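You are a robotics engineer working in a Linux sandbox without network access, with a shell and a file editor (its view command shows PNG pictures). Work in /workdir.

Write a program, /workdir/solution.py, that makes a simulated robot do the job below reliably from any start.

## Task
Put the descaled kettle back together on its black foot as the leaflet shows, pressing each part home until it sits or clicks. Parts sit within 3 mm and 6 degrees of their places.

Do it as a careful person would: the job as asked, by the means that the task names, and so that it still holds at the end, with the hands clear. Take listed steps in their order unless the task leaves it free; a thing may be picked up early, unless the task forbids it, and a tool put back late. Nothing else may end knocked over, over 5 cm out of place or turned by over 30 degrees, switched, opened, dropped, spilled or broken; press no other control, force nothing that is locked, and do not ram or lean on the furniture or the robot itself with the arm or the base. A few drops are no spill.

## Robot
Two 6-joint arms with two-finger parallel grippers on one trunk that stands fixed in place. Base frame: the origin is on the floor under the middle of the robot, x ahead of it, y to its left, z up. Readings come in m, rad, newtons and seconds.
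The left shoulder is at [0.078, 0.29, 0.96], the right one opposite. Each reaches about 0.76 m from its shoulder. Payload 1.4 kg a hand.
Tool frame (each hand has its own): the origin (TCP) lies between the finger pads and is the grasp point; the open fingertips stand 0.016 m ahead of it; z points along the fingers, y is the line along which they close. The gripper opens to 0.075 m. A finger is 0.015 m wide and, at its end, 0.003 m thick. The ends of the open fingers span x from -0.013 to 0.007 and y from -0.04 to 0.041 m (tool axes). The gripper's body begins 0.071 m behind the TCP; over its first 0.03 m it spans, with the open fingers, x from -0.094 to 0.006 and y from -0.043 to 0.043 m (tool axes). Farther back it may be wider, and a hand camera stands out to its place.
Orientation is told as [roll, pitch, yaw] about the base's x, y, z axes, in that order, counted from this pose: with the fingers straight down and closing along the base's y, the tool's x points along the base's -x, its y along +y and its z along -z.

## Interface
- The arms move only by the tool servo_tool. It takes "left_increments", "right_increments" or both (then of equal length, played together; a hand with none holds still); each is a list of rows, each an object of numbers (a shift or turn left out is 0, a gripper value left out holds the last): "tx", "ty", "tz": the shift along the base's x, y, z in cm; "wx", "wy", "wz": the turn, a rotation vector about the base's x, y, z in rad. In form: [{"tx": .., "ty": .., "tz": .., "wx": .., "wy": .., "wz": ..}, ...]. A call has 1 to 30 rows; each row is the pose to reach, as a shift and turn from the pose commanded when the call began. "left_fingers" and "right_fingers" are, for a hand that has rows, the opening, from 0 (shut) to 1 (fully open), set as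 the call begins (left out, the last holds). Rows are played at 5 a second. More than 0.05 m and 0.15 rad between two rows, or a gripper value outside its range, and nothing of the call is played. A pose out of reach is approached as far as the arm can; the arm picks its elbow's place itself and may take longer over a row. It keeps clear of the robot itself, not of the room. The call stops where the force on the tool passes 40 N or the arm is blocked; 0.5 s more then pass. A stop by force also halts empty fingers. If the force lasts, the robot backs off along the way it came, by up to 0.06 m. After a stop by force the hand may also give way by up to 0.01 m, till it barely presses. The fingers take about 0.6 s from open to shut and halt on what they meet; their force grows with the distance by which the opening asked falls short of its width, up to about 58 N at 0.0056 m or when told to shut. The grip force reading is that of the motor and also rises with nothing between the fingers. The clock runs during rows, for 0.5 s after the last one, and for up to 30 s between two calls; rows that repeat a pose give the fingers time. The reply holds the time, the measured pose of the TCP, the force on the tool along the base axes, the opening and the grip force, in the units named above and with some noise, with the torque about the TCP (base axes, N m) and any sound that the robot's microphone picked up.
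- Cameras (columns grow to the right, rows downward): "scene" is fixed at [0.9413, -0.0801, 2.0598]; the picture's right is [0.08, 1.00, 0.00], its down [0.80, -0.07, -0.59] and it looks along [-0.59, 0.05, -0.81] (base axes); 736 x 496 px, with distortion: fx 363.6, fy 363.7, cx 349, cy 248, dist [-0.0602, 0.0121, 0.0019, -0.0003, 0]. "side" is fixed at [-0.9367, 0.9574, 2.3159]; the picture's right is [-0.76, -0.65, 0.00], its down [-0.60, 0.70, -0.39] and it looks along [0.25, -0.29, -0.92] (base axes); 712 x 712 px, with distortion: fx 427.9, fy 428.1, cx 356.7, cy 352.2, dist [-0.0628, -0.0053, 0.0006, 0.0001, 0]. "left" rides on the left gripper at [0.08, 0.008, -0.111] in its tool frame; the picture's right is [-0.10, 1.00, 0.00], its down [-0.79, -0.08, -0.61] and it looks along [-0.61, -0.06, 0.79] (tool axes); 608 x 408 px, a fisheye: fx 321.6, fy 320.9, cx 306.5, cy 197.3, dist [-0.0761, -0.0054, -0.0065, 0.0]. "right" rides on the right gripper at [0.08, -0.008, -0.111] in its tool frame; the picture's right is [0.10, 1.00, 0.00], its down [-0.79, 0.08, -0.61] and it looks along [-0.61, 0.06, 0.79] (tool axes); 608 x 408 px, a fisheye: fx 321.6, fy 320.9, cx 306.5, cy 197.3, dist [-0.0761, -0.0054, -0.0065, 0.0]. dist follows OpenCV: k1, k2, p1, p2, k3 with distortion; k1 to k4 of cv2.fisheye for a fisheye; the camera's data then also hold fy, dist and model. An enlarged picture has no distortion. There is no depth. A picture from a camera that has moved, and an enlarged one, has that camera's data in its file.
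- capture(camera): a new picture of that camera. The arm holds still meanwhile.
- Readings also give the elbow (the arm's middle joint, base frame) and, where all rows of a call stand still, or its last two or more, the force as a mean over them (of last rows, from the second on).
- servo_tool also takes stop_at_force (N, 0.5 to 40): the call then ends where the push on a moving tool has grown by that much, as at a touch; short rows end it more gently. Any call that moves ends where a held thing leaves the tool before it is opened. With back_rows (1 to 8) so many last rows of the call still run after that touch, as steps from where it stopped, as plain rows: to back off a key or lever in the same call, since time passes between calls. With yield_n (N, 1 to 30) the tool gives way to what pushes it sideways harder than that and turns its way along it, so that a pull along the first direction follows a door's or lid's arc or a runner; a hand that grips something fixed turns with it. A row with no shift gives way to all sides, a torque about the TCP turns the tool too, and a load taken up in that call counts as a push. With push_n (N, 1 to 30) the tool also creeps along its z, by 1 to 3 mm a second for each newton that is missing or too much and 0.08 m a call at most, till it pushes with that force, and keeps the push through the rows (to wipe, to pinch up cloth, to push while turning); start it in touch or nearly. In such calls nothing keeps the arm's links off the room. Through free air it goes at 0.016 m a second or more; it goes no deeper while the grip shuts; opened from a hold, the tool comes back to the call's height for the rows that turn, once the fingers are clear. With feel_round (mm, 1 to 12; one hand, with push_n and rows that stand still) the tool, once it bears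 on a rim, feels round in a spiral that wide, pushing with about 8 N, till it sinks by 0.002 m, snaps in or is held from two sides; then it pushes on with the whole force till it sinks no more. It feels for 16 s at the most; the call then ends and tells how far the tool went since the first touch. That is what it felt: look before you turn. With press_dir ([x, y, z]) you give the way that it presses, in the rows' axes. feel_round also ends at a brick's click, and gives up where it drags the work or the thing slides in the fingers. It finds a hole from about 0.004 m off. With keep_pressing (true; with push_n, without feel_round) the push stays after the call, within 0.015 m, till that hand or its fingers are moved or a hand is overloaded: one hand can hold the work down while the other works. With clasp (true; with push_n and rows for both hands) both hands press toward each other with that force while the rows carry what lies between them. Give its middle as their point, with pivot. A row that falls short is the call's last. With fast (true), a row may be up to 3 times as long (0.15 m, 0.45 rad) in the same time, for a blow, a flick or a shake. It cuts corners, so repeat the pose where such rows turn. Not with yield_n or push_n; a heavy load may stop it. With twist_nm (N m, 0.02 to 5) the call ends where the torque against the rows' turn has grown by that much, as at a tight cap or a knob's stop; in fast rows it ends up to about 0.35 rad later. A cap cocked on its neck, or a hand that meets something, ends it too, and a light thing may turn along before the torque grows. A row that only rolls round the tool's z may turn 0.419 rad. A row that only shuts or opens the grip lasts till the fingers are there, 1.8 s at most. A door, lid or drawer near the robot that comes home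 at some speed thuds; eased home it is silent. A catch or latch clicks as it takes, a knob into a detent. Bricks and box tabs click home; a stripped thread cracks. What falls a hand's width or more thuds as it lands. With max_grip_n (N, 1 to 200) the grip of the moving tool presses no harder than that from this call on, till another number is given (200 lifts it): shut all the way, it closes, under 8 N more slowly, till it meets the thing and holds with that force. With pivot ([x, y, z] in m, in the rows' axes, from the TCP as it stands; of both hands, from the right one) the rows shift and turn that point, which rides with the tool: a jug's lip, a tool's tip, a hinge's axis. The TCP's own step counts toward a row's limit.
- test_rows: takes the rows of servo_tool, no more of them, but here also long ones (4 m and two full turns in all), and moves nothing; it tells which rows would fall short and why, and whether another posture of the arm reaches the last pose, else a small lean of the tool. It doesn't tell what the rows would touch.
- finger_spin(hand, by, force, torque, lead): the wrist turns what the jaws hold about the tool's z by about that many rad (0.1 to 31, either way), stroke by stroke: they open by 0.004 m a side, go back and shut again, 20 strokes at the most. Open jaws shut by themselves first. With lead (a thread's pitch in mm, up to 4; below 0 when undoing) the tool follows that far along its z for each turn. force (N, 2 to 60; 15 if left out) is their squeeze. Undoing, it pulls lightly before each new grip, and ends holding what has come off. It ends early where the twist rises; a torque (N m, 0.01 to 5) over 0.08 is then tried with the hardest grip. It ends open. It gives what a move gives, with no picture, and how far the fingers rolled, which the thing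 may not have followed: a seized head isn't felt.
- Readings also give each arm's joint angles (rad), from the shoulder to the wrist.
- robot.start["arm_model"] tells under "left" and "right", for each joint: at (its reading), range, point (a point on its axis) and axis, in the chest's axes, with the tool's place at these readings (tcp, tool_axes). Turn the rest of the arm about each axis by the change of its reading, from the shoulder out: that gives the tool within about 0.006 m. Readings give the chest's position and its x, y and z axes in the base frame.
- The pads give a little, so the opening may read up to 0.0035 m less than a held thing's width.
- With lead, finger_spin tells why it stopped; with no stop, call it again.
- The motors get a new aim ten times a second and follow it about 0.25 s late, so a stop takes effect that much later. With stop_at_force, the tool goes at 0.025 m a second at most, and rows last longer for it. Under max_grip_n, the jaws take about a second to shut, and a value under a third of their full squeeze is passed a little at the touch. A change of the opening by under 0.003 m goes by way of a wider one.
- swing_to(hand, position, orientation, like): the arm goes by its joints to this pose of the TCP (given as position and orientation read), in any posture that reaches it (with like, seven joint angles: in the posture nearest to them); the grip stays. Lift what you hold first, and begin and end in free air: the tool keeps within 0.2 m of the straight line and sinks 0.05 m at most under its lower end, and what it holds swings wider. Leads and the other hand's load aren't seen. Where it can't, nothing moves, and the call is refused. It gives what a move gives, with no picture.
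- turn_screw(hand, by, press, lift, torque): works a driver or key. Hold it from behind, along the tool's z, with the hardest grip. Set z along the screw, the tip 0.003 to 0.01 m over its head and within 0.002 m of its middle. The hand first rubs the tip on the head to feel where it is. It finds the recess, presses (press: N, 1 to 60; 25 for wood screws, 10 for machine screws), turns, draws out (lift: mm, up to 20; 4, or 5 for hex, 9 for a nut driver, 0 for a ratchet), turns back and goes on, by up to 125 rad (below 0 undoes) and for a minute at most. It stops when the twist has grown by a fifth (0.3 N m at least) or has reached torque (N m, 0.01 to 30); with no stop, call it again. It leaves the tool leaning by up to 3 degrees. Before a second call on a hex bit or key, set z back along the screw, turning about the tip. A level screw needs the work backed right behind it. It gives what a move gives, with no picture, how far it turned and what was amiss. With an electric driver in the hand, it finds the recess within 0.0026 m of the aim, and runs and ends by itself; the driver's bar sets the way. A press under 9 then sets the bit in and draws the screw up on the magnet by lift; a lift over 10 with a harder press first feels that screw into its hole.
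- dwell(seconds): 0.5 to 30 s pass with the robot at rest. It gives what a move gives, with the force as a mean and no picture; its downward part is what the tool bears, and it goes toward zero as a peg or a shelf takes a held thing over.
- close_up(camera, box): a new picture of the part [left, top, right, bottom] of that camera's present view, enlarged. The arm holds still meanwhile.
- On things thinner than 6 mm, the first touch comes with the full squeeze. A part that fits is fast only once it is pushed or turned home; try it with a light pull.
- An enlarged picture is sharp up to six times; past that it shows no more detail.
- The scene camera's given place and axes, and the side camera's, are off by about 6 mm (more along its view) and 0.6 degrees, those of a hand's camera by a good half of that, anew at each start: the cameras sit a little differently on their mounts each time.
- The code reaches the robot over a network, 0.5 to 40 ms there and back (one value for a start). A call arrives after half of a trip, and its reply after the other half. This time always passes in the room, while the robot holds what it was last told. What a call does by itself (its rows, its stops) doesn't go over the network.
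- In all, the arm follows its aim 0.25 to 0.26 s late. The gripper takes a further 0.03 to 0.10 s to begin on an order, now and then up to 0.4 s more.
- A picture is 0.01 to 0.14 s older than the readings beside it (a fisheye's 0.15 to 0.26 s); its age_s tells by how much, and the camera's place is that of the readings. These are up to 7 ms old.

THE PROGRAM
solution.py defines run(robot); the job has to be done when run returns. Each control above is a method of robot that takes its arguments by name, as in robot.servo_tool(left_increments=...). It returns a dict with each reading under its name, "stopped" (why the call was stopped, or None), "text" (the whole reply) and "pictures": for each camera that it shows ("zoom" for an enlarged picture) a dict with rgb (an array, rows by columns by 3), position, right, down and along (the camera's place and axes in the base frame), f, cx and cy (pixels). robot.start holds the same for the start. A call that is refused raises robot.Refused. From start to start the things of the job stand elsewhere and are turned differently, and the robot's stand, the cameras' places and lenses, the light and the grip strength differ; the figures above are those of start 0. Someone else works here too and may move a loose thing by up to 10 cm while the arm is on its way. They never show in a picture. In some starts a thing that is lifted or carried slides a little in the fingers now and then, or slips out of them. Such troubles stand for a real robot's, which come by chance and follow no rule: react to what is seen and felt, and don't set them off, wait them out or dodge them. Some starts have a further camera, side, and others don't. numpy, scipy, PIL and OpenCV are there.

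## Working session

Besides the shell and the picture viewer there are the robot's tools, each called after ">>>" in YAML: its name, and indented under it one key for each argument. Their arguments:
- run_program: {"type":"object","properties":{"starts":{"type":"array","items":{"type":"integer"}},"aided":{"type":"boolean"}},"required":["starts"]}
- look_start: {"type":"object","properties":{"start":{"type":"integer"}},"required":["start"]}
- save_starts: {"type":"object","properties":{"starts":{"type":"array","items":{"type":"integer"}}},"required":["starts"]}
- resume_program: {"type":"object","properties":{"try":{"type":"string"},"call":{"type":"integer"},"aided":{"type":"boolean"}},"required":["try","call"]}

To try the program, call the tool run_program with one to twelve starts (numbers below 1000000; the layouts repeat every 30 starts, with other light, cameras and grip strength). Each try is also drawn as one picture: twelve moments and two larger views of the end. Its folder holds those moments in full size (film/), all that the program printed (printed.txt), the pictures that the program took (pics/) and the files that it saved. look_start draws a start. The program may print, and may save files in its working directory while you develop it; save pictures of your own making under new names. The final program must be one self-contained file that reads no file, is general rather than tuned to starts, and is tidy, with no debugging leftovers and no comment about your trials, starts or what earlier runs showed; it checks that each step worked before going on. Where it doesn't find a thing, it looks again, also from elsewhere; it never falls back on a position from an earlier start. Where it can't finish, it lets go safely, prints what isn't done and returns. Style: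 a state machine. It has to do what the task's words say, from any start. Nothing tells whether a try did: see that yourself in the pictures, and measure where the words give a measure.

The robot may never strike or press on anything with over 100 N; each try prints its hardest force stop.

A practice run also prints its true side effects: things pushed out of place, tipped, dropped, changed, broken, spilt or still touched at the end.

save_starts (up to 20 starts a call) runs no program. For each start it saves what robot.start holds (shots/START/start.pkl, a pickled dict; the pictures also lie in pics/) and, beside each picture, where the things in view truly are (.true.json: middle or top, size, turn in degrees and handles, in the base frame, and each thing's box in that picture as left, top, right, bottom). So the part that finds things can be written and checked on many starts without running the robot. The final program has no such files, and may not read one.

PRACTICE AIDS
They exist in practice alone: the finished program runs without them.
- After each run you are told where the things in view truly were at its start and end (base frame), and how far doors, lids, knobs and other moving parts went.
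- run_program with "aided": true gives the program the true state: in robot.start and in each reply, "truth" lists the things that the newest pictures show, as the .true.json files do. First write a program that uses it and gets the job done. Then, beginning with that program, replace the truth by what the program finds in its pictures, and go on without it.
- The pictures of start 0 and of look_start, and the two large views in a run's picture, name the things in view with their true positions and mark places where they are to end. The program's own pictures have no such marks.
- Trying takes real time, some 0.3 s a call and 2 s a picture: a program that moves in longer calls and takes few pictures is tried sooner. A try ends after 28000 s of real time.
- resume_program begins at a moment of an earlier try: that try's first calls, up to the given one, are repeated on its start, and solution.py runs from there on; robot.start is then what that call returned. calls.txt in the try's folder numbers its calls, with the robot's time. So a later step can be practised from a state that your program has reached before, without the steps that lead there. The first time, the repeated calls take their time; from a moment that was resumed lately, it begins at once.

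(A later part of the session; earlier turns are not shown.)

```bash
cd /workdir && cat src/j_room.py src/k_plan.py
```

```text
# ------------------------------------------------------ clearance and routes

ROUGH_HAND = np.vstack([PALM_BALLS[:16:5] + (0, 0, 0, 0.02), PALM_BALLS[3:13:3] + (0, 0, 0, 0.02), PALM_BALLS[16:],
                        np.array([(x, y, z, r) for y in (-42, 0, 42) for x, z, r in ((-3, 0, 22), (-18, -35, 32), (-62, -52, 32))]) * MM])


def load_balls(shape, local):
    """Spheres on the skin of a part that rides with the tool."""
    points = carry(local, shape.skin[shape.skin_rank < 160 / len(shape.skin)])
    return np.column_stack([points, np.full(len(points), 0.06 * shape.radius)])


class Room:
    """All that one arm has to keep clear of, as it stands now."""

    WALL = -0.32
    LEAFLET_SLOPE = 0.35
    FAR = 0.016

    def __init__(self, bench, arm, bodies=None, partner=None):
        """By default it holds the parts that are in no hand, and the other arm where it is."""
        self.bench, self.arm = bench, arm
        self.bodies = bench.lying if bodies is None else bodies
        holders = bench.rack.shape.skin[bench.rack.shape.skin[:, 2] > (BOARD[2] + 1) * MM]
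        points = np.vstack([carry(bench.rack.T, holders)] + [carry(body.T, body.shape.skin) for body in self.bodies])
        self.fine = cKDTree(points)
        self.coarse = cKDTree(points[np.unique(np.round(points / 0.007), axis=0, return_index=True)[1]])
        other = bench.other(arm)
        centres, radii = other.balls(np.array([other.q] if partner is None else partner), ROUGH_HAND)
        stands = [each.chain.points[0] * (1, 1, 0) + EZ * z for each in bench.arms for z in (0.88, 0.94)]
        trunk = [(-0.03, 0, z) for z in np.arange(0.9, 1.4, 0.07)]
        self.centres = np.vstack([centres.reshape(-1, 3), trunk, stands])
        self.radii = np.r_[np.tile(radii, len(centres)) + bench.elbow_room, [0.07] * len(trunk), [0.06] * len(stands)]
        self.movers = len(self.radii) - len(stands) - len(trunk)

    def gaps(self, centres, radii, far=FAR):
        """The least free distance about each set of spheres, told only up to some way off."""
        gaps = centres[..., 2] - self.bench.ground(centres, 0.7 * radii + MM)
        small = radii < 0.008
        for tree, group in ((self.fine, small), (self.coarse, ~small)):
            if group.any():
                near = tree.query(centres[..., group, :], distance_upper_bound=radii[group].max() + far)[0]
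                gaps[..., group] = np.minimum(gaps[..., group], near)
        x, y, z = np.moveaxis(carry(inv(self.bench.rack.T), centres), -1, 0)
        leaflet = np.maximum(Bench.LEAFLET_CORNER[0] + self.LEAFLET_SLOPE * z - x, y - Bench.LEAFLET_CORNER[1])
        return np.minimum((np.minimum(gaps, np.minimum(y - self.WALL, leaflet)) - radii).min(-1), far)

    def clearance(self, q, riders, far=FAR):
        """The same for the whole arm in some postures, with spheres that ride with its tool."""
        centres, radii = self.arm.balls(q, riders)
        large = np.flatnonzero((radii > 0.012) | (np.arange(len(radii)) % 6 == 0))
        apart = np.linalg.norm(centres[..., large, None, :] - self.centres, axis=-1) - self.radii - radii[large, None]
        apart[..., large >= len(riders), self.movers:] = far
        slab = np.linalg.norm(np.maximum(centres[..., ::2] - np.multiply(STAND, MM), 0), axis=-1) - radii - 0.01
        return np.min([self.gaps(centres, radii, far), apart.min((-1, -2)), slab.min(-1)], axis=0)

    def _ways(self, start, end, first, last):
        """Lists of postures from one to another, by ever higher and wider detours."""
        arm = self.arm
        levels = [0] + [level for level in np.arange(0.80, 1.12, 0.025) if level > min(first[2], last[2])]
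        detours = [(max(level - first[2], 0) + max(level - last[2], 0) + (0 if aside is None else 0.02 + abs(aside)), level, aside)
                   for level in levels for aside in (None, 0, -0.06, 0.06, -0.12, 0.12)]
        for _, level, aside in sorted(detours, key=lambda detour: detour[0]):
            rise, sink = (arm.displaced(q, EZ * max(level - place[2], 0)) for q, place in ((start, first), (end, last)))
            corners = [rise] if level > first[2] else []
            if aside is not None:
                middle = (rise + sink) / 2
                corners.append(arm.displaced(middle, np.array([aside, 0, max(level - arm.pose_at(middle)[2, 3], 0)])))
            yield corners + ([sink] if level > last[2] else []) + [end]

    def _passage(self, start, end, riders):
        """Postures that lead from one to another: as low as is safe, and with no load over the open jug."""
        arm = self.arm
        first, last = (arm.pose_at(q)[:3, 3] for q in (start, end))
        at_ends = np.clip(self.clearance(np.array([start, end]), riders), (-0.02, -MM), 6 * MM) - 1.5 * MM
        open_tops = [body.T[:2, 3] for body in self.bodies if arm.held and body.kind.name == "jug"
                     and min(norm(body.T[:2, 3] - place[:2]) for place in (first, last)) > 0.06]
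        best = (np.inf, None)
        for number, corners in enumerate(self._ways(start, end, first, last)):
            if best[0] <= 0.15 * MM * number:
                break
            path = np.vstack([np.linspace(a, b, 2 + int(arm.distance(a, b) / 0.009)) for a, b in zip([start, *corners], corners)])
            places = arm.pose_at(path)[:, :2, 3]
            away = np.linalg.norm(places[:, None] - (first[:2], last[:2]), axis=2)
            free = self.clearance(path, riders)
            if (free >= np.minimum((at_ends + 0.03 * away).min(1), 5 * MM)).all():
                lack = (np.minimum((at_ends + 0.15 * away).min(1), 0.013) - free).clip(0).max()
                over = sum((np.linalg.norm(places - top, axis=1) < np.minimum(0.06 + 0.2 * away.min(1), 0.08)).any() for top in open_tops)
                best = min(best, (lack + (0.15 * number + 6 * over) * MM, corners), key=lambda route: route[0])
        return best[1]

    def _way_out(self, q, riders):
        """Postures that lead by short straight steps from a tight place to where there is more room."""
        arm, corners = self.arm, [q]
        ways = [unit(np.array(way, float)) for way in itertools.product((-1, 0, 1), (-1, 0, 1), (0, 1)) if any(way)]
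        for _ in range(4):
            T, here = arm.pose_at(corners[-1]), self.clearance(corners[-1], riders, 0.04)
            joints, margins = arm.solve(np.array([[shifted(T, way * step * MM) for step in (5, 10, 15, 20)] for way in [-T[:3, 2]] + ways]))
            free = np.where(margins > 0.03, self.clearance(joints, riders, 0.04), -1)
            gains = np.where(free.min(1) > min(here - MM, 5 * MM), free[:, -1] - here, 0)
            if gains.max() > MM:
                corners.append(joints[gains.argmax(), -1])
        return corners

    def route(self, end, riders):
        """Postures that lead the arm to another one; failing a plain way, out of tight places first, and then by a high stop."""
        arm = self.arm
        passage = self._passage(arm.q, end, riders)
        if passage or self.clearance(end, riders) < -2.5 * MM:
            return passage
        leaving, arriving = (self._way_out(q, riders) for q in (arm.q, end))
        passage = self._passage(leaving[-1], arriving[-1], riders)
        for stop in [arm.posture(x, y, 1.06, 0, 30) for x in (0.3, 0.42) for y in (0.3, 0.15, 0, -0.15)]:
            halves = passage or [self._passage(a, b, riders) for a, b in ((leaving[-1], stop), (stop, arriving[-1]))]
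            passage = passage or all(halves) and halves[0] + halves[1]
        return leaving[1:] + passage + arriving[-2::-1] if passage else None


# ---------------------------------------------------------------- planning

BACK_OFFS = np.array([30, 36, 42, 50, 58, 66]) * MM
HAND_CORNERS = np.array([(7, 3, 16), (-6, 3, 16), (-90, 24, -50), (7, 24, -50), (96, 0, -98), (103, 0, -114)]) * MM

# A hold at one end of a move: the part's pose, the tool's, the jaws' opening there, the empty
# hand's way off, and the height that is free for the full hand.
Stop = namedtuple("Stop", "part tool opening way_off rise")
Move = namedtuple("Move", "cost arm grasp source target")
# What all moves of a part cost, the first of them, and whether that ends at the part's place.
Plan = namedtuple("Plan", "cost move final")


def tightness(free):
    """What it costs to have only so much room."""
    return 2.5 * np.maximum(0, 1 - free / (4.5 * MM)) ** 2


class Station:
    """A pose in which a part is taken up or set down, and what each grasp costs each arm there.

    The pose comes in variants that serve alike. The costs start as lower bounds; clearance is
    checked only for the holds that get a chance.
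    """

    def __init__(self, rooms, kind, poses, rise, gaps, extra=0.0):
        self.rooms, self.kind, self.poses, self.gaps = rooms, kind, poses, gaps
        self.rise, self.stops = np.broadcast_to(rise, len(poses)), {}
        ups = np.tensordot(poses[:, 2], kind.tools, (1, 1))[..., None]
        half = kind.widths[:, None] / 2 + HAND_CORNERS[:, 1]
        heights = ups[:, :, 3] + ups[:, :, 0] * HAND_CORNERS[:, 0] - np.abs(ups[:, :, 1]) * half + ups[:, :, 2] * HAND_CORNERS[:, 2]
        free = heights.min(-1) - rooms[0].bench.ground(carry(poses[0], kind.centre), -0.02)
        rows, columns = np.nonzero((free > 0.7 * MM) & (ups[:, :, 2, 0] < 0.2))
        tools = poses[rows] @ kind.tools[columns]
        ends = np.array([tools, shifted(tools, -BACK_OFFS[0] * tools[:, :3, 2]), shifted(tools, np.outer(self.rise[rows], EZ))])
        self.cramp = tightness(free.clip(0)).astype(np.float16)
        common = 0.8 * np.arccos(np.clip(-tools[:, 2, 2], -1, 1)) ** 2 + self.cramp[rows, columns]
        self.costs = np.full((len(rooms), *free.shape), np.inf, np.float16)
        for costs, room in zip(self.costs, rooms):
            margin = room.arm.solve(ends)[1].min(0).clip(0)
            costs[rows, columns] = np.where(margin > 0.07, common + 1.5 * np.exp(-margin / 0.15) + 0.1 * np.exp(-margin), np.inf)
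        self.costs += np.reshape(extra, (-1, 1))
        self.least = self.costs.astype(np.float32).min(1).ravel()

    def charge(self, holds, more):
        """Add to the cost of some holds, and keep the row of each arm's each grasp's least cost up to date."""
        self.costs[holds] += more
        self.least.reshape(2, -1)[:, holds[-1]] = self.costs[:, :, holds[-1]].min(1)

    def hold(self, choice):
        """Arm, variant and grasp for a place in that row."""
        side, column = divmod(choice, len(self.kind.grasps))
        return side, int(self.costs[side, :, column].argmin()), column

    def check(self, hold):
        """Put a hold's clearance into its cost."""
        side, row, column = hold
        room, grasp, T = self.rooms[side], self.kind.grasps[column], self.poses[row]
        tool, best = T @ grasp.tool, (np.inf, None)

        def clearance(opening, shifts):
            return room.clearance(room.arm.solve(np.array([shifted(tool, shift) for shift in shifts]))[0], hand_balls(opening), 6 * MM).min()

        def own_clearance(opening, shifts):
            balls = hand_balls(opening)
            centres = carry(grasp.tool, balls[:, :3]) + (np.array(shifts) @ T[:3, :3])[:, None]
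            return (self.kind.tree.query(centres, distance_upper_bound=0.04)[0] - balls[:, 3]).min()

        closes = own_clearance(grasp.width + 4 * MM, [tool[:3, 2] * MM]) > 0
        carried = closes and clearance(grasp.width + 2 * min(self.gaps), [np.zeros(3)])
        if carried > MM:
            carried = clearance(grasp.width, np.outer(np.linspace(0, self.rise[row], 2 + int(self.rise[row] / 0.01)), EZ))
        for number, way in enumerate((-tool[:3, 2], EZ) if carried > MM else ()):
            length = next((length for length in BACK_OFFS if own_clearance(0.0, [way * length]) > 9 * MM), None)
            if not length or room.arm.solve(shifted(tool, way * length))[1] < 0.04:
                continue
            shifts = np.outer(np.linspace(0, length, 2 + int(length / 0.009)), way)
            for rank, gap_ in enumerate(self.gaps):
                opening = min(grasp.width + 2 * gap_, WIDEST)
                if 0.3 * (rank + number) + tightness(carried) < best[0] and own_clearance(opening, shifts) > 0.5 * gap_ - 0.5 * MM:
                    free = min(carried, clearance(opening, shifts))
                    cost = 0.3 * (rank + number) + tightness(free)
                    if free > MM and cost < best[0]:
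                        best = cost, Stop(T, tool, opening, way * length, self.rise[row])
        self.charge(hold, max(best[0] - self.cramp[row, column], 0))
        self.stops[hold] = best[1]


def best_move(source, target, limit=9.0):
    """The cheapest arm and grasp that serve at two stations, if one is below a limit."""
    kind = source.kind
    while True:
        totals = source.least + target.least + np.tile(kind.penalties, 2)
        choice = int(totals.argmin())
        if totals[choice] >= limit:
            return None
        holds = [(station, station.hold(choice)) for station in (source, target)]
        unchecked = [(station, hold) for station, hold in holds if hold not in station.stops]
        if not unchecked:
            side, _, column = source.hold(choice)
            return Move(totals[choice], source.rooms[side].arm, kind.grasps[column], *[station.stops[hold] for station, hold in holds])
        Station.check(*unchecked[-1])


class Planner:
    """Chooses the moves that bring one part to its place, by way of the table where one grasp will not do.

    The kettle is reckoned with as it will stand when the part is due. For a part that is in a hand
    already, the first move keeps to that hand and its hold.
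    """

    TAKING = np.array([7, 4.5, 2.8]) * MM
    LEAVING = np.array([4, 2.2]) * MM
    STOP_COST, EASY, HARD, HOPELESS = 1.5, 3.0, 4.5, 30.0

    def __init__(self, bench, part, keep_off=()):
        self.bench, self.part, self.keep_off = bench, part, keep_off
        holder, finals = bench.holder(part), bench.finals(bench.site)
        self.kind = part.kind.with_holds(part.spurned, holder and Grasp(inv(part.local), inv(part.local)[:3, 3], holder.width + MM, 3.0))
        others = [body for body in bench.lying if part not in body.line()]
        coming = [Frame(finals[body], shape=body.shape) for body in bench.parts[:bench.parts.index(part)] if not body.seated]
        self.now, self.then = ([Room(bench, arm, bodies, [bench.other(arm).parked]) for arm in bench.arms] for bodies in (others, others + coming))
        self.source, self.seat = self.taking(self.now), self.seating(finals[part])
        if holder:
            hold = bench.arms.index(holder), 0, len(self.kind.grasps) - 1
            self.source.charge(np.s_[:, :, :], np.inf)
            self.source.costs[hold], self.source.stops[hold] = 0, None
            self.source.charge(hold, -self.kind.penalties[-1])
            self.seat.charge(np.s_[:, :, -1], 3 * self.kind.wariness[-1])

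    def taking(self, rooms):
        skin = carry(self.part.T, self.kind.shape.skin)
        things = rooms[0].coarse.data
        beside = things[cKDTree(skin[:, :2]).query(things[:, :2], distance_upper_bound=0.008)[0] < 1, 2]
        rise = np.clip(beside.max(initial=0) + 0.014 - skin[:, 2].min(), 0.022, 0.05)
        return Station(rooms, self.kind, self.kind.variants(self.part.T), rise, self.TAKING)

    def seating(self, goal):
        kind = self.kind
        drops = np.repeat(kind.drops, kind.turns)
        poses = shifted(np.tile(goal @ kind.spins, (len(kind.drops), 1, 1)), np.outer(drops, EZ))
        return Station(self.then, kind, poses, kind.approach - drops, self.LEAVING, np.minimum(150 * drops, 0.5 + 20 * drops))

    def table_stops(self):
        """For level places with room about them: where the part is let go, where it then lies, and what that stop costs."""
        bench, kind = self.bench, self.kind
        things = cKDTree(np.vstack([self.now[0].coarse.data, bench.kettle_at(bench.site), *self.keep_off])[:, :2])

        def space(points, margin):
            level = bench.in_zone(points, margin + 0.02) & (bench.ground(points, margin) == bench.ground(points, -margin))
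            return things.query(points[:, :2])[0] * level

        spots = np.array(list(itertools.product(np.arange(0.25, 0.6, 0.015), np.arange(-0.54, 0.5, 0.015), [0.0])))
        spots[:, 2] = bench.ground(spots)
        reach = np.max([np.linalg.norm((spots - arm.chain.points[0])[:, :2], axis=1) for arm in bench.arms], axis=0)
        spaces = space(spots, kind.girth + 6 * MM) - kind.girth
        worth = np.where(spaces > 0.012, 3 - 2 * np.exp(-spaces / 0.04) - 0.5 * (reach > 0.56) - np.abs(spots[:, 0] - 0.43), 0)
        outline, stops = kind.shape.skin[kind.shape.skin_rank < 300 / len(kind.shape.skin)], []
        for _ in range(12):
            if worth.any():
                spot = spots[worth.argmax()]
                worth[np.linalg.norm(spots - spot, axis=1) < 0.085] = 0
                for rest, shakiness in kind.steady_rests:
                    for yaw in kind.yaws(rest, 20):
                        T = upright(*spot, yaw) @ rest
                        room = space(carry(T, outline), 5 * MM).min()
                        if room > 0.012:
                            lying, *tipping = [Station(self.then, kind, kind.variants(upright(*spot, yaw) @ way), 0.022, self.TAKING)
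                                               for way in [rest, *kind.tipping_into(rest)]]
                            cost = self.STOP_COST + shakiness + 2 * math.exp(-room / 0.012)
                            stops += [(lying, lying, cost)] + [(station, lying, cost + 3) for station in tipping]
        return stops

    def direct(self, source):
        move = best_move(source, self.seat)
        return Plan(move.cost if move else self.HOPELESS, move, True)

    def by_way_of_table(self, source, limit, dead_end=np.inf):
        """The cheapest chain of moves with at least one stop; a chain that ends on the table costs a dead end more."""
        ends, starts, extras = zip((self.seat, self.seat, 0.0), *self.table_stops())
        best, extras, penalties = Plan(limit, None, False), np.float32(extras), np.float32(np.tile(self.kind.penalties, 2))
        for round_ in range(120):
            onward, successors = np.r_[0, extras[1:] + dead_end].astype(np.float32), {}
            for _ in range(3):
                before = onward.copy()
                in_hand = penalties + functools.reduce(np.minimum, (end.least + cost for end, cost in zip(ends, before) if cost < best.cost))
                for i, start in enumerate(starts):
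                    totals = start.least + in_hand
                    choice = totals.argmin()
                    if totals[choice] + extras[i] < onward[i] - 1e-3:
                        onward[i], successors[i] = totals[choice] + extras[i], (choice, before)
            taken = source.least + penalties
            totals = np.r_[np.inf, onward[1:]] + [(end.least + taken).min() for end in ends]
            chain = [totals.argmin()]
            if totals.min() > best.cost - 0.2 - 0.03 * round_:
                break
            while chain[-1] in successors:
                choice, costs = successors.pop(chain[-1])
                chain.append((costs + [end.least[choice] for end in ends]).argmin())
            moves = [best_move(start, ends[i]) for start, i in zip([source] + [starts[i] for i in chain], chain)]
            if all(moves):
                cost = sum(move.cost for move in moves) + extras[chain].sum() + (dead_end if chain[-1] else 0)
                best = min(best, Plan(cost, moves[0], False), key=lambda plan: plan.cost)
        return best

    def to_seat(self):
        plan = self.direct(self.source)
        detour = plan.cost > self.EASY and self.by_way_of_table(self.source, plan.cost - 0.5)
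        return detour if detour and detour.move else plan

    def aside(self, limit=HOPELESS):
        return self.by_way_of_table(self.source, limit, dead_end=10)

    def early(self):
        """A move to make now, if the kettle would leave the part hard to take."""
        source = self.taking(self.then)
        later = self.direct(source).cost
        if later > self.HARD:
            later = self.by_way_of_table(source, later).cost
        return self.by_way_of_table(self.source, later - 1) if later > self.HARD else Plan(later, None, False)


def in_the_way(bench, site, room=0.018):
    """The loose parts that would leave less than some room about the kettle; tall ones need more."""
    kettle = cKDTree(bench.kettle_at(site)[:, :2])
    skins = {part: carry(part.T, part.shape.skin) for part in bench.lying if part is not bench.foot}
    return [part for part, skin in skins.items()
            if kettle.query(skin[:, :2])[0].min() < room + 0.032 * (skin[:, 2].max() > TABLE_TOP + 0.06)]


def choose_site(bench):
    """Where the foot is to stand: on the bare table in reach of both arms, turned so that the right one can put in the handle."""
    shoulder = bench.arms[1].chain.points[0]
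    choices = []
    for x, y in itertools.product(np.arange(0.38, 0.46, 0.015), np.arange(-0.13, 0.08, 0.01)):
        spot = np.array([x, y, TABLE_TOP])
        away = (spot - shoulder)[:2]
        site = upright(*spot, math.atan2(away[1], away[0]) + np.interp(norm(away), (0.38, 0.5), (22, 34)) * DEG)
        if bench.in_zone(spot, 0.068) and bench.ground(carry(site, bench.foot.shape.skin), 0.012).max() < TABLE_TOP + MM:
            strain = (max(norm((spot - arm.chain.points[0])[:2]) - reach for arm, reach in zip(bench.arms, (0.38, 0.35))) / 0.06) ** 2
            choices.append((strain + 0.6 * len(in_the_way(bench, site)), site))
    if not choices:
        raise Setback("there is no room for the kettle between the boards")
    return min(choices, key=lambda choice: choice[0])[1]


def next_move(bench, due):
    """The part to move next for the sake of the one that is due, and its plan."""
    held = next((arm.held for arm in bench.arms if arm.held), None)
    if held:
        planner = Planner(bench, held)
        plan = held is due and planner.to_seat()
        return held, plan if plan and plan.move else planner.aside()
    if due is bench.foot:
        for room, method in ((0.018, Planner.aside), (0.13, Planner.early)):
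            for part in in_the_way(bench, bench.site, room):
                plan = method(Planner(bench, part))
                if plan.move:
                    return part, plan
    plan = Planner(bench, due).to_seat()
    if plan.move:
        return due, plan
    skin = carry(due.T, due.shape.skin)
    apart = {part: part.kind.tree.query(carry(inv(part.T), skin[::5]))[0].min() - part.middle[2] + TABLE_TOP
             for part in bench.lying if not part.seated and part is not due}
    for part in sorted(apart, key=apart.get):
        clearing = apart[part] < 0.03 and Planner(bench, part, [around(due, 0.07)]).aside()
        if clearing and clearing.move:
            return part, clearing
    return due, plan
```

```bash
cd /workdir && cat src/h_bench.py src/l_eyes.py
```

```text
# ------------------------------------------------------------ the workplace

ZONE = np.array([(0.16, 0.78), (-0.72, 0.68)])
# Front and top (mm) of the slab that carries the arms.
STAND = (170, 860)


class Part(Frame):
    def __init__(self, name, kind, host, seat):
        super().__init__(np.eye(4), None, doubt((2, 2, 0.3), (0.1, 0.1, 1.5)), kind.shape)
        self.name, self.kind, self.host = name, kind, host
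        self.seat = upright(*np.multiply(seat, MM)) if host else None
        self.known = self.pushed = self.seated = False
        self.spurned, self.last_sight = [], (np.zeros(3), 0.0)

    @property
    def goal(self):
        return self.host.T @ self.seat

    def goal_near(self, T):
        """Of the seated poses that look alike, the one nearest to T."""
        goal = self.goal
        R = goal[:3, :3].T @ T[:3, :3]
        yaw, pitch = math.atan2(R[1, 0] - R[0, 1], R[0, 0] + R[1, 1]), 2 * math.pi / self.kind.turns
        return goal @ upright(yaw=yaw if self.kind.turns == Kind.ROUND else round(yaw / pitch) * pitch)

    def seat_near(self):
        """The same for where the part is, in its host's frame."""
        return inv(self.host.T) @ self.goal_near(self.T)

    def miss(self):
        """Shift and turn from the part's seat to where it is."""
        return gap(self.goal_near(self.T), self.T)

    def within(self, height, aside, degrees):
        """Whether the part is that near to its seat."""
        shift, turn = self.miss()
        return shift[2] < height and norm(shift[:2]) < aside and norm(turn) < degrees * DEG

    @property
    def entered(self):
        return self.host is not None and self.within(max(0.7 * self.kind.entry, self.kind.entry - 4 * MM), 4 * MM, 9)


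class Bench:
    """What the robot believes about the table, the boards, the parts and its own arms."""

    # The room on the table and the leaflet's near left corner, from the middle of the board with the holders.
    ROOM = np.array([(-0.198, 0.31), (-0.285, 0.85)])
    LEAFLET_CORNER = np.array([0.235, 0.36])

    def __init__(self, robot):
        self.robot = robot
        self.arms = [Arm(robot, name) for name in ("left", "right")]
        self.rack = Frame(np.eye(4), shape=board_shape(HOLDERS.values()))
        self.boards = [self.rack, Frame(np.eye(4), shape=board_shape())]
        self.stand = Frame(np.eye(4), shape=Shape(40).box("any", (-90, STAND[0]), (-460, 460), (780, STAND[1])).finish())
        kinds, named = make_kinds(), {}
        for name, kind, host, seat in LEAFLET:
            named[name] = Part(name, kinds[kind], named.get(host), seat)
        self.kinds, self.parts, self.foot = kinds, list(named.values()), named["foot"]
        self.site, self.elbow_room, self.catches_given_up = None, 0.022, 0

    @property
    def due(self):
        return next((part for part in self.parts if not part.seated), None)

    @property
    def known(self):
        return [part for part in self.parts if part.known and (self.foot.known or self.foot not in part.line())]

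    @property
    def lying(self):
        return [part for part in self.known if not self.holder(part)]

    def heard(self, sound):
        return sum(arm.heard[sound] for arm in self.arms)

    def open_catches(self, part=None):
        """How many catches of the seated parts, and of a further one, have not been heard to take, or have given way since."""
        shut = self.heard("snap") - self.heard("pop") + self.catches_given_up
        return sum(each.kind.catch > 0 for each in self.parts if each.seated or each is part) - shut

    def buried(self, part):
        """Whether a part lies under the heating plate."""
        return any(each.seated and each.kind.name == "plate" for each in self.parts[self.parts.index(part) + 1:])

    def holder(self, part):
        return next((arm for arm in self.arms if arm.tool in part.line()), None)

    def finals(self, site):
        """Each part's pose in the finished kettle, with the foot at a site unless it stands in place already."""
        poses = {}
        for part in self.parts:
            poses[part] = part.T if part.seated else poses[part.host] @ part.seat if part.host else site
        return poses

    def kettle_at(self, site):
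        """Points on the finished kettle."""
        return np.vstack([carry(T, part.shape.skin[part.shape.skin_rank < 0.1]) for part, T in self.finals(site).items()])

    @property
    def fixtures(self):
        return self.boards + self.known

    @property
    def screens(self):
        return self.fixtures + [piece for arm in self.arms for piece in arm.hand] + [self.stand]

    def in_zone(self, points, margin=-0.004):
        """Which points lie over the part of the table where the job's things may be."""
        own = carry(inv(self.rack.T), points)[..., :2]
        clear = (own[..., 0] < self.LEAFLET_CORNER[0] - 0.014 - margin) | (own[..., 1] > self.LEAFLET_CORNER[1] + margin)
        return clear & ((own > self.ROOM[:, 0] + margin) & (own < self.ROOM[:, 1] - margin)).all(-1)

    def other(self, arm):
        return self.arms[1 - self.arms.index(arm)]

    def ground(self, points, rim=0.0):
        """Height of the table, or of a board grown by a rim, under some points."""
        height = np.full(points.shape[:-1], TABLE_TOP)
        for board in self.boards:
            own = np.abs(carry(inv(board.T), points)[..., :2]) - np.array(BOARD[:2]) * MM
            height[own.max(-1) < rim] = TABLE_TOP + BOARD[2] * MM
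        return height

    def lift_of(self, shape, T):
        """How far a body floats over what is under it."""
        points = carry(T, shape.skin)
        return float((points[:, 2] - self.ground(points, -1.5 * MM)).min())

    def rest_of(self, kind, T, degrees):
        """The pose in which a part lies still on a level top, if one is that near to T."""
        ups = np.array([(rest @ spin)[2, :3] for rest in kind.rests for spin in kind.spins])
        up = ups[np.argmax(ups @ T[2, :3])]
        if kind.turns == Kind.ROUND:
            up = np.r_[unit(T[2, :2]) * norm(up[:2]), up[2]]
        if up @ T[2, :3] < math.cos(degrees * DEG):
            return None
        T = turned(T, swing(T[:3, :3] @ up, EZ), carry(T, kind.shape.middle))
        T = shifted(T, -EZ * self.lift_of(kind.shape, T))
        points = carry(T, kind.shape.skin)
        return T if points[:, 2].min() < self.ground(points.mean(0), 3 * MM) + MM else None


def colour_score(picture, body, screens):
    """How well a body's visible skin has its colours, and the share of it that is in view."""
    T, shape = body.T, body.shape
    index = shape.skin_from(carry(inv(T), picture.eye), 500)
    points = carry(T, shape.skin[index])
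    seen = picture.open_to(points, [s for s in screens if s is not body])
    if seen.sum() < 3:
        return 0.0, 0.0
    colours = picture.sample(picture.pixels(points[seen])) / picture.white
    return float(likeness(colours, shape.skin_paint[index[seen]], picture.shade).mean()), float(seen.mean())


def verdict(pictures, body, screens):
    """From 0 to 1, how well pictures bear out a body's edges and colours."""
    total, weight, best_seen = 0.0, 1e-9, 0.0
    for picture in pictures:
        if picture.faces(body):
            colour, seen = colour_score(picture, body, screens)
            length, found = Match(picture, body, screens, MM, 3).support()
            total += found * min(1.0, 0.15 + 0.25 * picture.shade + colour)
            weight, best_seen = weight + length, max(best_seen, seen)
    return total / weight * min(1.0, 0.4 + best_seen)


def settle_twins(pictures, part, screens):
    """Turn a part to a pose that looks much the same, if the details speak for that one."""
    screens, pictures = [screen for screen in screens if screen is not part], [picture for picture in pictures if picture.faces(part)]

    def promise(T):
        body, total = Frame(T, shape=part.shape), 0.0
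        for picture in pictures:
            edges = picture.edges(part.middle, 3 * MM)
            agreement = edges.agreement(*outline_of(picture, [body], screens, 2 * edges.stride), np.zeros((1, 3)))[0]
            total += agreement * colour_score(picture, body, screens)[0]
        return total

    def evidence(body):
        matches, _ = fit(pictures, [body], screens, [body], (max(2, 0.06 * part.shape.radius / MM), 2, 1, 1), spacing=3)
        return sum(found - 0.3 * length for length, found in map(Match.support, matches)) * (1 + 0.05 * body.T[2, 2])

    if part.kind.twins:
        poses = [part.T] + sorted(part.T @ part.kind.twins, key=promise)[-3:]
        bodies = [Frame(T, None, doubt(1, (1.5, 1.5, 3)), part.shape) for T in poses]
        best = max(bodies, key=evidence)
        if norm(gap(best.T, part.T)[1]) > 5 * DEG:
            part.hang(part.parent, best.T)


def at_height(picture, pixels, z):
    rays = picture.rays(pixels)
    return picture.eye + rays * (z - picture.eye[2]) / np.minimum(rays[..., 2:], -0.05)


def table_colour(pictures):
    """The table top's colour in a camera: the least red of what covers the work zone."""
    grid = np.array(list(itertools.product(np.arange(0.33, 0.63, 0.01), np.arange(-0.5, 0.5, 0.01), [TABLE_TOP])))
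    pixels = [picture.pixels(grid) for picture in pictures]
    colours = np.vstack([picture.sample(at, 1)[picture.holds(at)] for picture, at in zip(pictures, pixels)])
    colours = colours[colours.sum(1) > np.percentile(colours.sum(1), 35)]
    return np.median(colours[np.argsort(colours[:, 0] / colours[:, 1])[:len(colours) // 2]], axis=0)


class Scan:
    """A picture laid out over the table, for finding parts whose places are not known."""

    STEP = 2 * MM
    HEIGHT = TABLE_TOP + 0.018

    def __init__(self, bench, picture):
        self.bench, self.picture = bench, picture
        self.shadows = {}
        x, y = np.meshgrid(*(np.arange(*span, self.STEP) for span in ZONE), indexing="ij")
        grid = np.stack([x, y, np.full_like(x, self.HEIGHT)], -1)
        pixels = picture.pixels(grid)
        inside = picture.holds(pixels) & (np.linalg.norm(grid - picture.eye, axis=-1) < picture.lens.focal[0] / 650)
        window = (ndimage.find_objects(inside.astype(int)) or [np.s_[:3, :3]])[0]
        self.grid, self.inside = grid[window].astype(np.float32), inside[window]
        level = int(np.clip(math.log2(picture.scale(self.grid.mean((0, 1))) * self.STEP), 0, 4))
        self.colours = picture.sample(pixels[window], level) / picture.white
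        self.covered = 1 - 0.95 * bareness(self.colours)
        logs, block = np.log(self.colours + 0.15), np.ones((3, 3), np.uint8)
        contrast = (cv2.dilate(logs, block) - cv2.erode(logs, block)).max(2)
        self.contrast = contrast ** 2 / (contrast ** 2 + 0.22 ** 2)

    def _shadow(self, body):
        """The cells that a known body accounts for."""
        T, shadow = self.shadows.get(id(body), (None, None))
        if T is None or np.abs(T - body.T).max() > 2e-3:
            eye, grid = self.picture.eye, self.grid[::2, ::2].reshape(-1, 3).astype(float)
            depth = TABLE_TOP + (BOARD[2] + 1) * MM if body in self.bench.boards else TABLE_TOP - 5 * MM
            points = carry(inv(body.T), eye + (grid - eye) * (depth - eye[2]) / (self.HEIGHT - eye[2]))
            shadow = body.shape.hides(carry(inv(body.T), eye), points)
            if body in self.bench.boards:
                shadow |= np.abs((np.abs(points[:, :2]) / MM - BOARD[:2]).max(1)) < 3
            self.shadows[id(body)] = body.T, shadow
        return shadow

    def hunches(self, kind, count):
        """Places with a kind's colours and with edges that nothing known explains, likeliest first."""
        taken = np.any([self._shadow(body) for body in self.bench.fixtures + self.picture.blinds], axis=0)
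        taken = taken.reshape(self.inside[::2, ::2].shape).repeat(2, 0).repeat(2, 1)[:len(self.grid), :self.grid.shape[1]]
        free = self.inside & ~ndimage.binary_dilation(taken) & self.bench.in_zone(self.grid)
        heat = likeness(self.colours, PAINT_NAMES.index(kind.paint)) * free
        if kind.paint == "copper":
            radii = np.hypot(*np.mgrid[-24:25, -24:25]) * self.STEP / MM
            steel = likeness(self.colours, PAINT_NAMES.index("steel")) * free
            rings = [(heat * self.contrast, abs(radii - 29) < 3), (steel, abs(radii - 41) < 6), (steel, radii < 22)]
            heat = np.prod([cv2.filter2D(layer.astype(np.float32), -1, ring / ring.sum()) for layer, ring in rings], axis=0)
        else:
            heat *= self.covered * (0.1 + cv2.dilate(self.contrast * free, np.ones((3, 3))))
            heat = cv2.GaussianBlur(heat.astype(np.float32), (0, 0), 0.4 * kind.shape.radius / self.STEP)
        peaks = (heat == ndimage.maximum_filter(heat, int(1.4 * kind.shape.radius / self.STEP) | 1)) & (heat > 0.012)
        return self.grid[peaks][np.argsort(-heat[peaks])[:count]].astype(float)

    def examine(self, kind, point, rests):
        """The best pose of a kind near a point, and its verdict."""
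        picture, shape, bench = self.picture, kind.shape, self.bench
        scale, edges = picture.scale(point), picture.edges(point, shape.radius / 12)
        guesses = []
        for rest in rests:
            point = at_height(picture, picture.pixels(point), bench.ground(point) + carry(rest, shape.middle)[2])
            for yaw in kind.yaws(rest, 15):
                T = upright(*point[:2], bench.ground(point), yaw) @ rest
                body = Frame(T, shape=shape)
                outline = outline_of(picture, [body], None, 2 * edges.stride)
                shift, worth = edges.slide(*outline, (shape.radius + 4 * MM) * scale)
                pixel, middle = picture.pixels(body.middle) + shift, body.middle
                rise = bench.ground(at_height(picture, pixel, middle[2])) - bench.ground(point)
                body.local = shifted(T, at_height(picture, pixel, middle[2] + rise) - middle)
                guesses.append((worth * (0.3 + 0.7 * colour_score(picture, body, [])[0]), body.T))
        guesses.sort(key=lambda guess: -guess[0])
        results = [(0.0, None)]
        for worth, T in guesses[:4]:
            if worth > max(0.12, 0.8 * guesses[0][0]):
                results.append(self._polish(kind, T))
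        return max(results, key=lambda result: result[0])

    def _polish(self, kind, T):
        bench, reach = self.bench, max(2.5, 0.14 * kind.shape.radius / MM)
        uneven = np.ptp(bench.ground(carry(T, kind.shape.skin), 3 * MM) + bench.ground(carry(T, kind.shape.skin), -3 * MM)) > 0
        tilt = 12 if uneven else 3
        pivot = Frame(pose(None, carry(T, kind.shape.middle)), None, doubt((8, 8, 3 if uneven else 1), (tilt, tilt, 12)))
        body = Frame(inv(pivot.T) @ T, pivot, shape=kind.shape)
        fit([self.picture], [body], bench.known, [pivot], (reach, 0.7 * reach, 0.4 * reach, 1.5, 1), spacing=3)
        return verdict([self.picture], body, bench.fixtures), body.T

    def find(self, kind, rests, count):
        """Verdicts and poses of what looks like a kind, best first."""
        results = []
        for point in self.hunches(kind, count):
            results.append(self.examine(kind, point, rests))
            if results[-1][0] > 0.72:
                break
        return sorted([result for result in results if result[0] > 0.25], key=lambda result: -result[0])

    def find_board(self, board, side):
        """Lay a board where the most wood is, on one side of the robot."""
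        wood = np.where(self.inside, likeness(self.colours, PAINT_NAMES.index("wood")) - 0.3, 0).astype(np.float32)
        heat = cv2.blur(wood, tuple(round(2 * size * MM / self.STEP) for size in BOARD[1::-1]), borderType=cv2.BORDER_CONSTANT)
        x, y, _ = self.grid.reshape(-1, 3)[np.where(self.grid[..., 1] * side > 0, heat, -1).argmax()]
        board.local, board.covariance = upright(x, y, TABLE_TOP), doubt((20, 20, 0.05), (0.02, 0.02, 4))
        matches, _ = fit([self.picture], [board], [], [board], (28, 20, 12, 8, 5, 3, 1.5))
        return score(matches)


# ------------------------------------------------------------- close looks

CUBE = np.vstack([np.eye(3), -np.eye(3)])
PINCH = np.array([0, 0, 7]) * MM


def around(body, margin):
    """Points that frame a body with a margin."""
    skin = body.shape.skin[body.shape.skin_rank < 80 / len(body.shape.skin)]
    return (carry(body.T, skin)[:, None] + CUBE * margin).reshape(-1, 3)


def slide_doubt(part, mm, degrees):
    """Covariance of a held part for a slide along the pads and a turn about the pinch."""
    back = inv(part.local)
    A = np.kron(np.eye(2), back[:3, :3])
    A[:3, 3:] = skew(carry(back, PINCH)) @ back[:3, :3]
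    return A @ doubt(np.array([1, 0.3, 1]) * mm, np.array([0.5, 1, 0.5]) * degrees) @ A.T


class Look:
    """Pictures from one or both hands, enlarged about some points, and the poses that they put right."""

    NEAR = (3.5, 2.2, 1.4, 0.9, 0.6)
    WIDE = (11, 8, 5.5) + NEAR
    SEEN = 0.28
    CELL = 0.025

    def __init__(self, bench, arms, points=None):
        self.bench, self.tools = bench, [arm.tool for arm in arms]
        self.pictures = [arm.picture(points) for arm in arms]
        self.bodies, self.before, self.results = [], {}, []
        for picture in self.pictures:
            picture.shade = SHADE

    def verdict(self, body):
        return verdict(self.pictures, body, self.bench.screens)

    def least_verdict(self, bodies):
        """The best verdict on any of some bodies, in the picture where that is worst; a picture that hides them has no say."""
        screens = self.bench.screens
        verdicts = [[verdict([picture], body, screens) for body in bodies if colour_score(picture, body, screens)[1] > 0.3]
                    for picture in self.pictures]
        return min([max(each) for each in verdicts if each], default=0.5)

    @staticmethod
    def _adopt(belief):
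        for frame, state in belief.items():
            frame.local, frame.covariance = state

    def _attempt(self, guess, reaches):
        frames, middle = list(self.before), self.bodies[0].middle
        self._adopt(guess)
        priors = [blend(np.eye(4), self.before[frame][0], 0.75) if frame in self.tools else frame.local for frame in frames]
        matches, covariance = fit(self.pictures, self.bodies, self.bench.screens, frames, reaches, priors)
        unseen = min(abs((self.bodies[0].middle - middle) @ unit(middle - picture.eye)) for picture in self.pictures)
        worth = (score(matches) + score(matches, self.bodies[0])) / 2 * np.interp(unseen, (0, 7 * MM), (1, 0.88))
        worth -= 0.04 * (reaches != self.NEAR)
        self.results.append((worth, {frame: (frame.local, covariance[6 * i:6 * i + 6, 6 * i:6 * i + 6]) for i, frame in enumerate(frames)}))
        self._adopt(self.before)

    def fit(self, bodies, free, guesses=()):
        """Fit some frames and the hands' own slop, as they stand and then by each guess at what has changed.

        A guess gives frames other poses and covariances; it has to do clearly better to be believed, the
        more so if it moves the first body along the line of sight. The frames keep what has been learnt of them.
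        """
        self.bodies, self.results = bodies, []
        self.before = {frame: (frame.local, frame.covariance) for frame in free + self.tools}
        self._attempt({}, self.NEAR)
        self._attempt({}, self.WIDE)
        self.consider(guesses, self.WIDE[1:])

    def consider(self, guesses, reaches=WIDE[2:]):
        """Add further guesses to the last fit."""
        self._adopt(self.before)
        for guess in guesses:
            self._attempt(guess, reaches)
        self._adopt(max(self.results, key=lambda result: result[0])[1])

    def _displacement(self, picture, bodies):
        """The shift across a picture's view after which some bodies' outlines suit it best."""
        middle = bodies[0].middle
        edges = picture.edges(middle, 2 * MM)
        slid, _ = edges.slide(*outline_of(picture, bodies, self.bench.screens, 2 * edges.stride), self.CELL * picture.scale(middle))
        return picture.eye + picture.rays(picture.pixels(middle) + slid) * norm(middle - picture.eye) - middle

    def realignments(self, bodies, riders):
        """Guesses at where the hands are: by how each sees some bodies, or by how the second sees what rides with the first."""
        choices = [[-self._displacement(picture, bodies) for picture in self.pictures]]
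        for picture, shift in zip(self.pictures[1:], choices[0][1:]):
            across, along = shift + self._displacement(picture, riders), unit(bodies[0].middle - picture.eye)
            choices += [[across + along * depth * MM, shift] for depth in (0, -9, 9)]
        return [{tool: (inv(tool.parent.T) @ shifted(tool.T, shift), 2 * Arm.SLOP) for tool, shift in zip(self.tools, shifts)}
                for shifts in choices]

    def scout(self, frame, bodies, poses, axes):
        """Of some poses of a frame, each shifted a little along two axes, those where its bodies best suit each picture."""
        pitch = np.clip(bodies[0].shape.radius / 14, MM, 2.1 * MM)
        steps = np.arange(-round(self.CELL / 2 / pitch), round(self.CELL / 2 / pitch) + 1) * pitch
        shifts = np.array(list(itertools.product(steps, steps))) @ axes
        screens = [screen for screen in self.bench.screens if frame not in screen.line()]
        for picture in self.pictures:
            finds = []
            for T in poses:
                there = Frame(T)
                moved = [Frame(inv(frame.T) @ body.T, there, shape=body.shape) for body in bodies]
                if picture.faces(moved[0]):
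                    edges = picture.edges(moved[0].middle, 1.5 * pitch)
                    worths = edges.agreement(*outline_of(picture, moved, moved, 4 * edges.stride), shifts)
                    there.local = shifted(T, shifts[worths.argmax()])
                    colour, seen = colour_score(picture, moved[0], screens)
                    finds.append((worths.max() * (0.3 + 0.7 * colour) * min(1.0, 2 * seen), there.local))
            for _, T in sorted(finds, key=lambda find: -find[0])[:4 // len(self.pictures)]:
                yield frame.local @ inv(frame.T) @ T

    def shoves(self, frame, bodies, reach):
        """Guesses at where a thing that stands on the table may have been pushed to, and how it may have been turned."""
        bench, steps, level = self.bench, np.arange(-reach, reach + MM, self.CELL), np.array([EX, EY])
        others = [body for body in bench.lying if frame not in body.line()]
        shifts = np.array([shift for shift in itertools.product(steps, steps, [0]) if norm(shift) < reach + self.CELL / 2])
        shifts[:, 2] = bench.ground(frame.middle + shifts) - bench.ground(frame.middle)
        places = [T for T in self.scout(frame, bodies, [shifted(frame.T, shift) for shift in shifts], level)
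                  if all(norm(carry(T, frame.shape.middle) - body.middle) > body.kind.girth for body in others)]
        turns = [turned(T, EZ * turn, T[:3, 3] if T[2, 2] > 0.9 else carry(T, frame.shape.middle))
                 for T in places[:3] for turn in steps / self.CELL * 9 * DEG]
        for T in self.scout(frame, bodies, turns, level):
            yield {frame: (T, into(T, doubt((4, 4, 1), (0.5, 0.5, 8))))}

    def tumbles(self, part):
        """Guesses at how a part on the table may have turned or tipped over where it is."""
        place = *part.middle[:2], self.bench.ground(part.middle)
        poses = [upright(*place, yaw) @ rest for rest in part.kind.rests for yaw in part.kind.yaws(rest, 12)]
        return [{part: (T, into(T, doubt((4, 4, 1.5), (4, 4, 8))))} for T in self.scout(part, [part], poses, np.array([EX, EY]))]

    def slips(self, part):
        """Guesses at how a part may have slid in the fingers: along the pads, about the pinch, or along its own rim."""
        turns = [turned(part.local, EY * turn * DEG, PINCH) for turn in (0, -7, 7, -15, 15, -24, 24, -35, 35)]
        spins = [part.local @ upright(yaw=turn * DEG) for turn in (-5, 5, -10, 10, -16, 16) if part.kind.turns == 1]
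        for local in self.scout(part, [part], part.parent.T @ np.array(turns + spins), part.parent.T[:3, ::2].T):
            yield {part: (local, slide_doubt(part, 3, 6))}


def share_seen(body, eye, screens):
    points = carry(body.T, body.shape.skin[body.shape.skin_from(carry(inv(body.T), eye), 150)])
    hidden = [screen.shape.hides(carry(inv(screen.T), eye), carry(inv(screen.T), points)) for screen in screens
              if screen is not body and norm(screen.middle - body.middle) < 0.2 + screen.shape.radius]
    return 1 - np.any(hidden, axis=0).mean() if len(points) else 0.0


def vantages(bench, worker, tools, part, T):
    """Postures in which the other hand sees a part at a pose from another side than the working hand, best first.

    The working hand will be at the first of some tool poses then, and needs room for the others.
    """
    helper, there = bench.other(worker), Frame(T, shape=part.shape)
    screens = [Frame(tools[0] @ piece.local, shape=piece.shape) for piece in worker.hand] + [there]
    screens += [body for body in bench.lying if body is not part] + [bench.stand]
    focus = (there.middle + T[:3, 3]) / 2
    sight = unit(focus - (tools[0] @ worker.camera.local)[:3, 3])
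    views, likings = [], []
    for distance, roll, dip, aside in itertools.product((0.22, 0.27, 0.32, 0.38), (0, -45, 45, -90, 90), (66, 76), (0, -18, 18, -34, 34)):
        turn = rot(EX * roll * DEG) @ rot(EZ * aside * DEG) @ rot(-EY * dip * DEG) @ FINGERS_DOWN
        views.append(pose(turn, -EX * distance) @ pose(None, -helper.camera.local[:3, 3]))
        likings.append((1 - abs(roll) / 570 - abs(aside) / 200 - (dip - 66) / 100) / math.sqrt(distance))
    choices = []
    for azimuth, (elevation, liking) in itertools.product(np.arange(0, 360, 20) * DEG, ((12, 0.7), (27, 1), (42, 1), (57, 0.9))):
        aim = rot(EZ * azimuth) @ rot(EY * elevation * DEG)
        joints, margins = helper.solve(pose(aim, focus) @ np.array(views))
        if margins.max() > 0.1:
            seen = np.prod([0.1 + share_seen(body, focus - 0.27 * aim @ EX, screens) for body in (there, part.host)])
            worths = liking * norm(np.cross(aim @ EX, sight)) * seen * np.array(likings)
            choices += zip(worths[margins > 0.1], joints[margins > 0.1])
    room = Room(bench, helper, bench.known, worker.solve(np.array(tools))[0])
    postures = np.array([q for _, q in sorted(choices, key=lambda choice: -choice[0])])
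    for first in range(0, len(postures), 100):
        batch = postures[first:first + 100]
        yield from batch[room.clearance(batch, ROUGH_HAND, 0.03) > 0.02]
```

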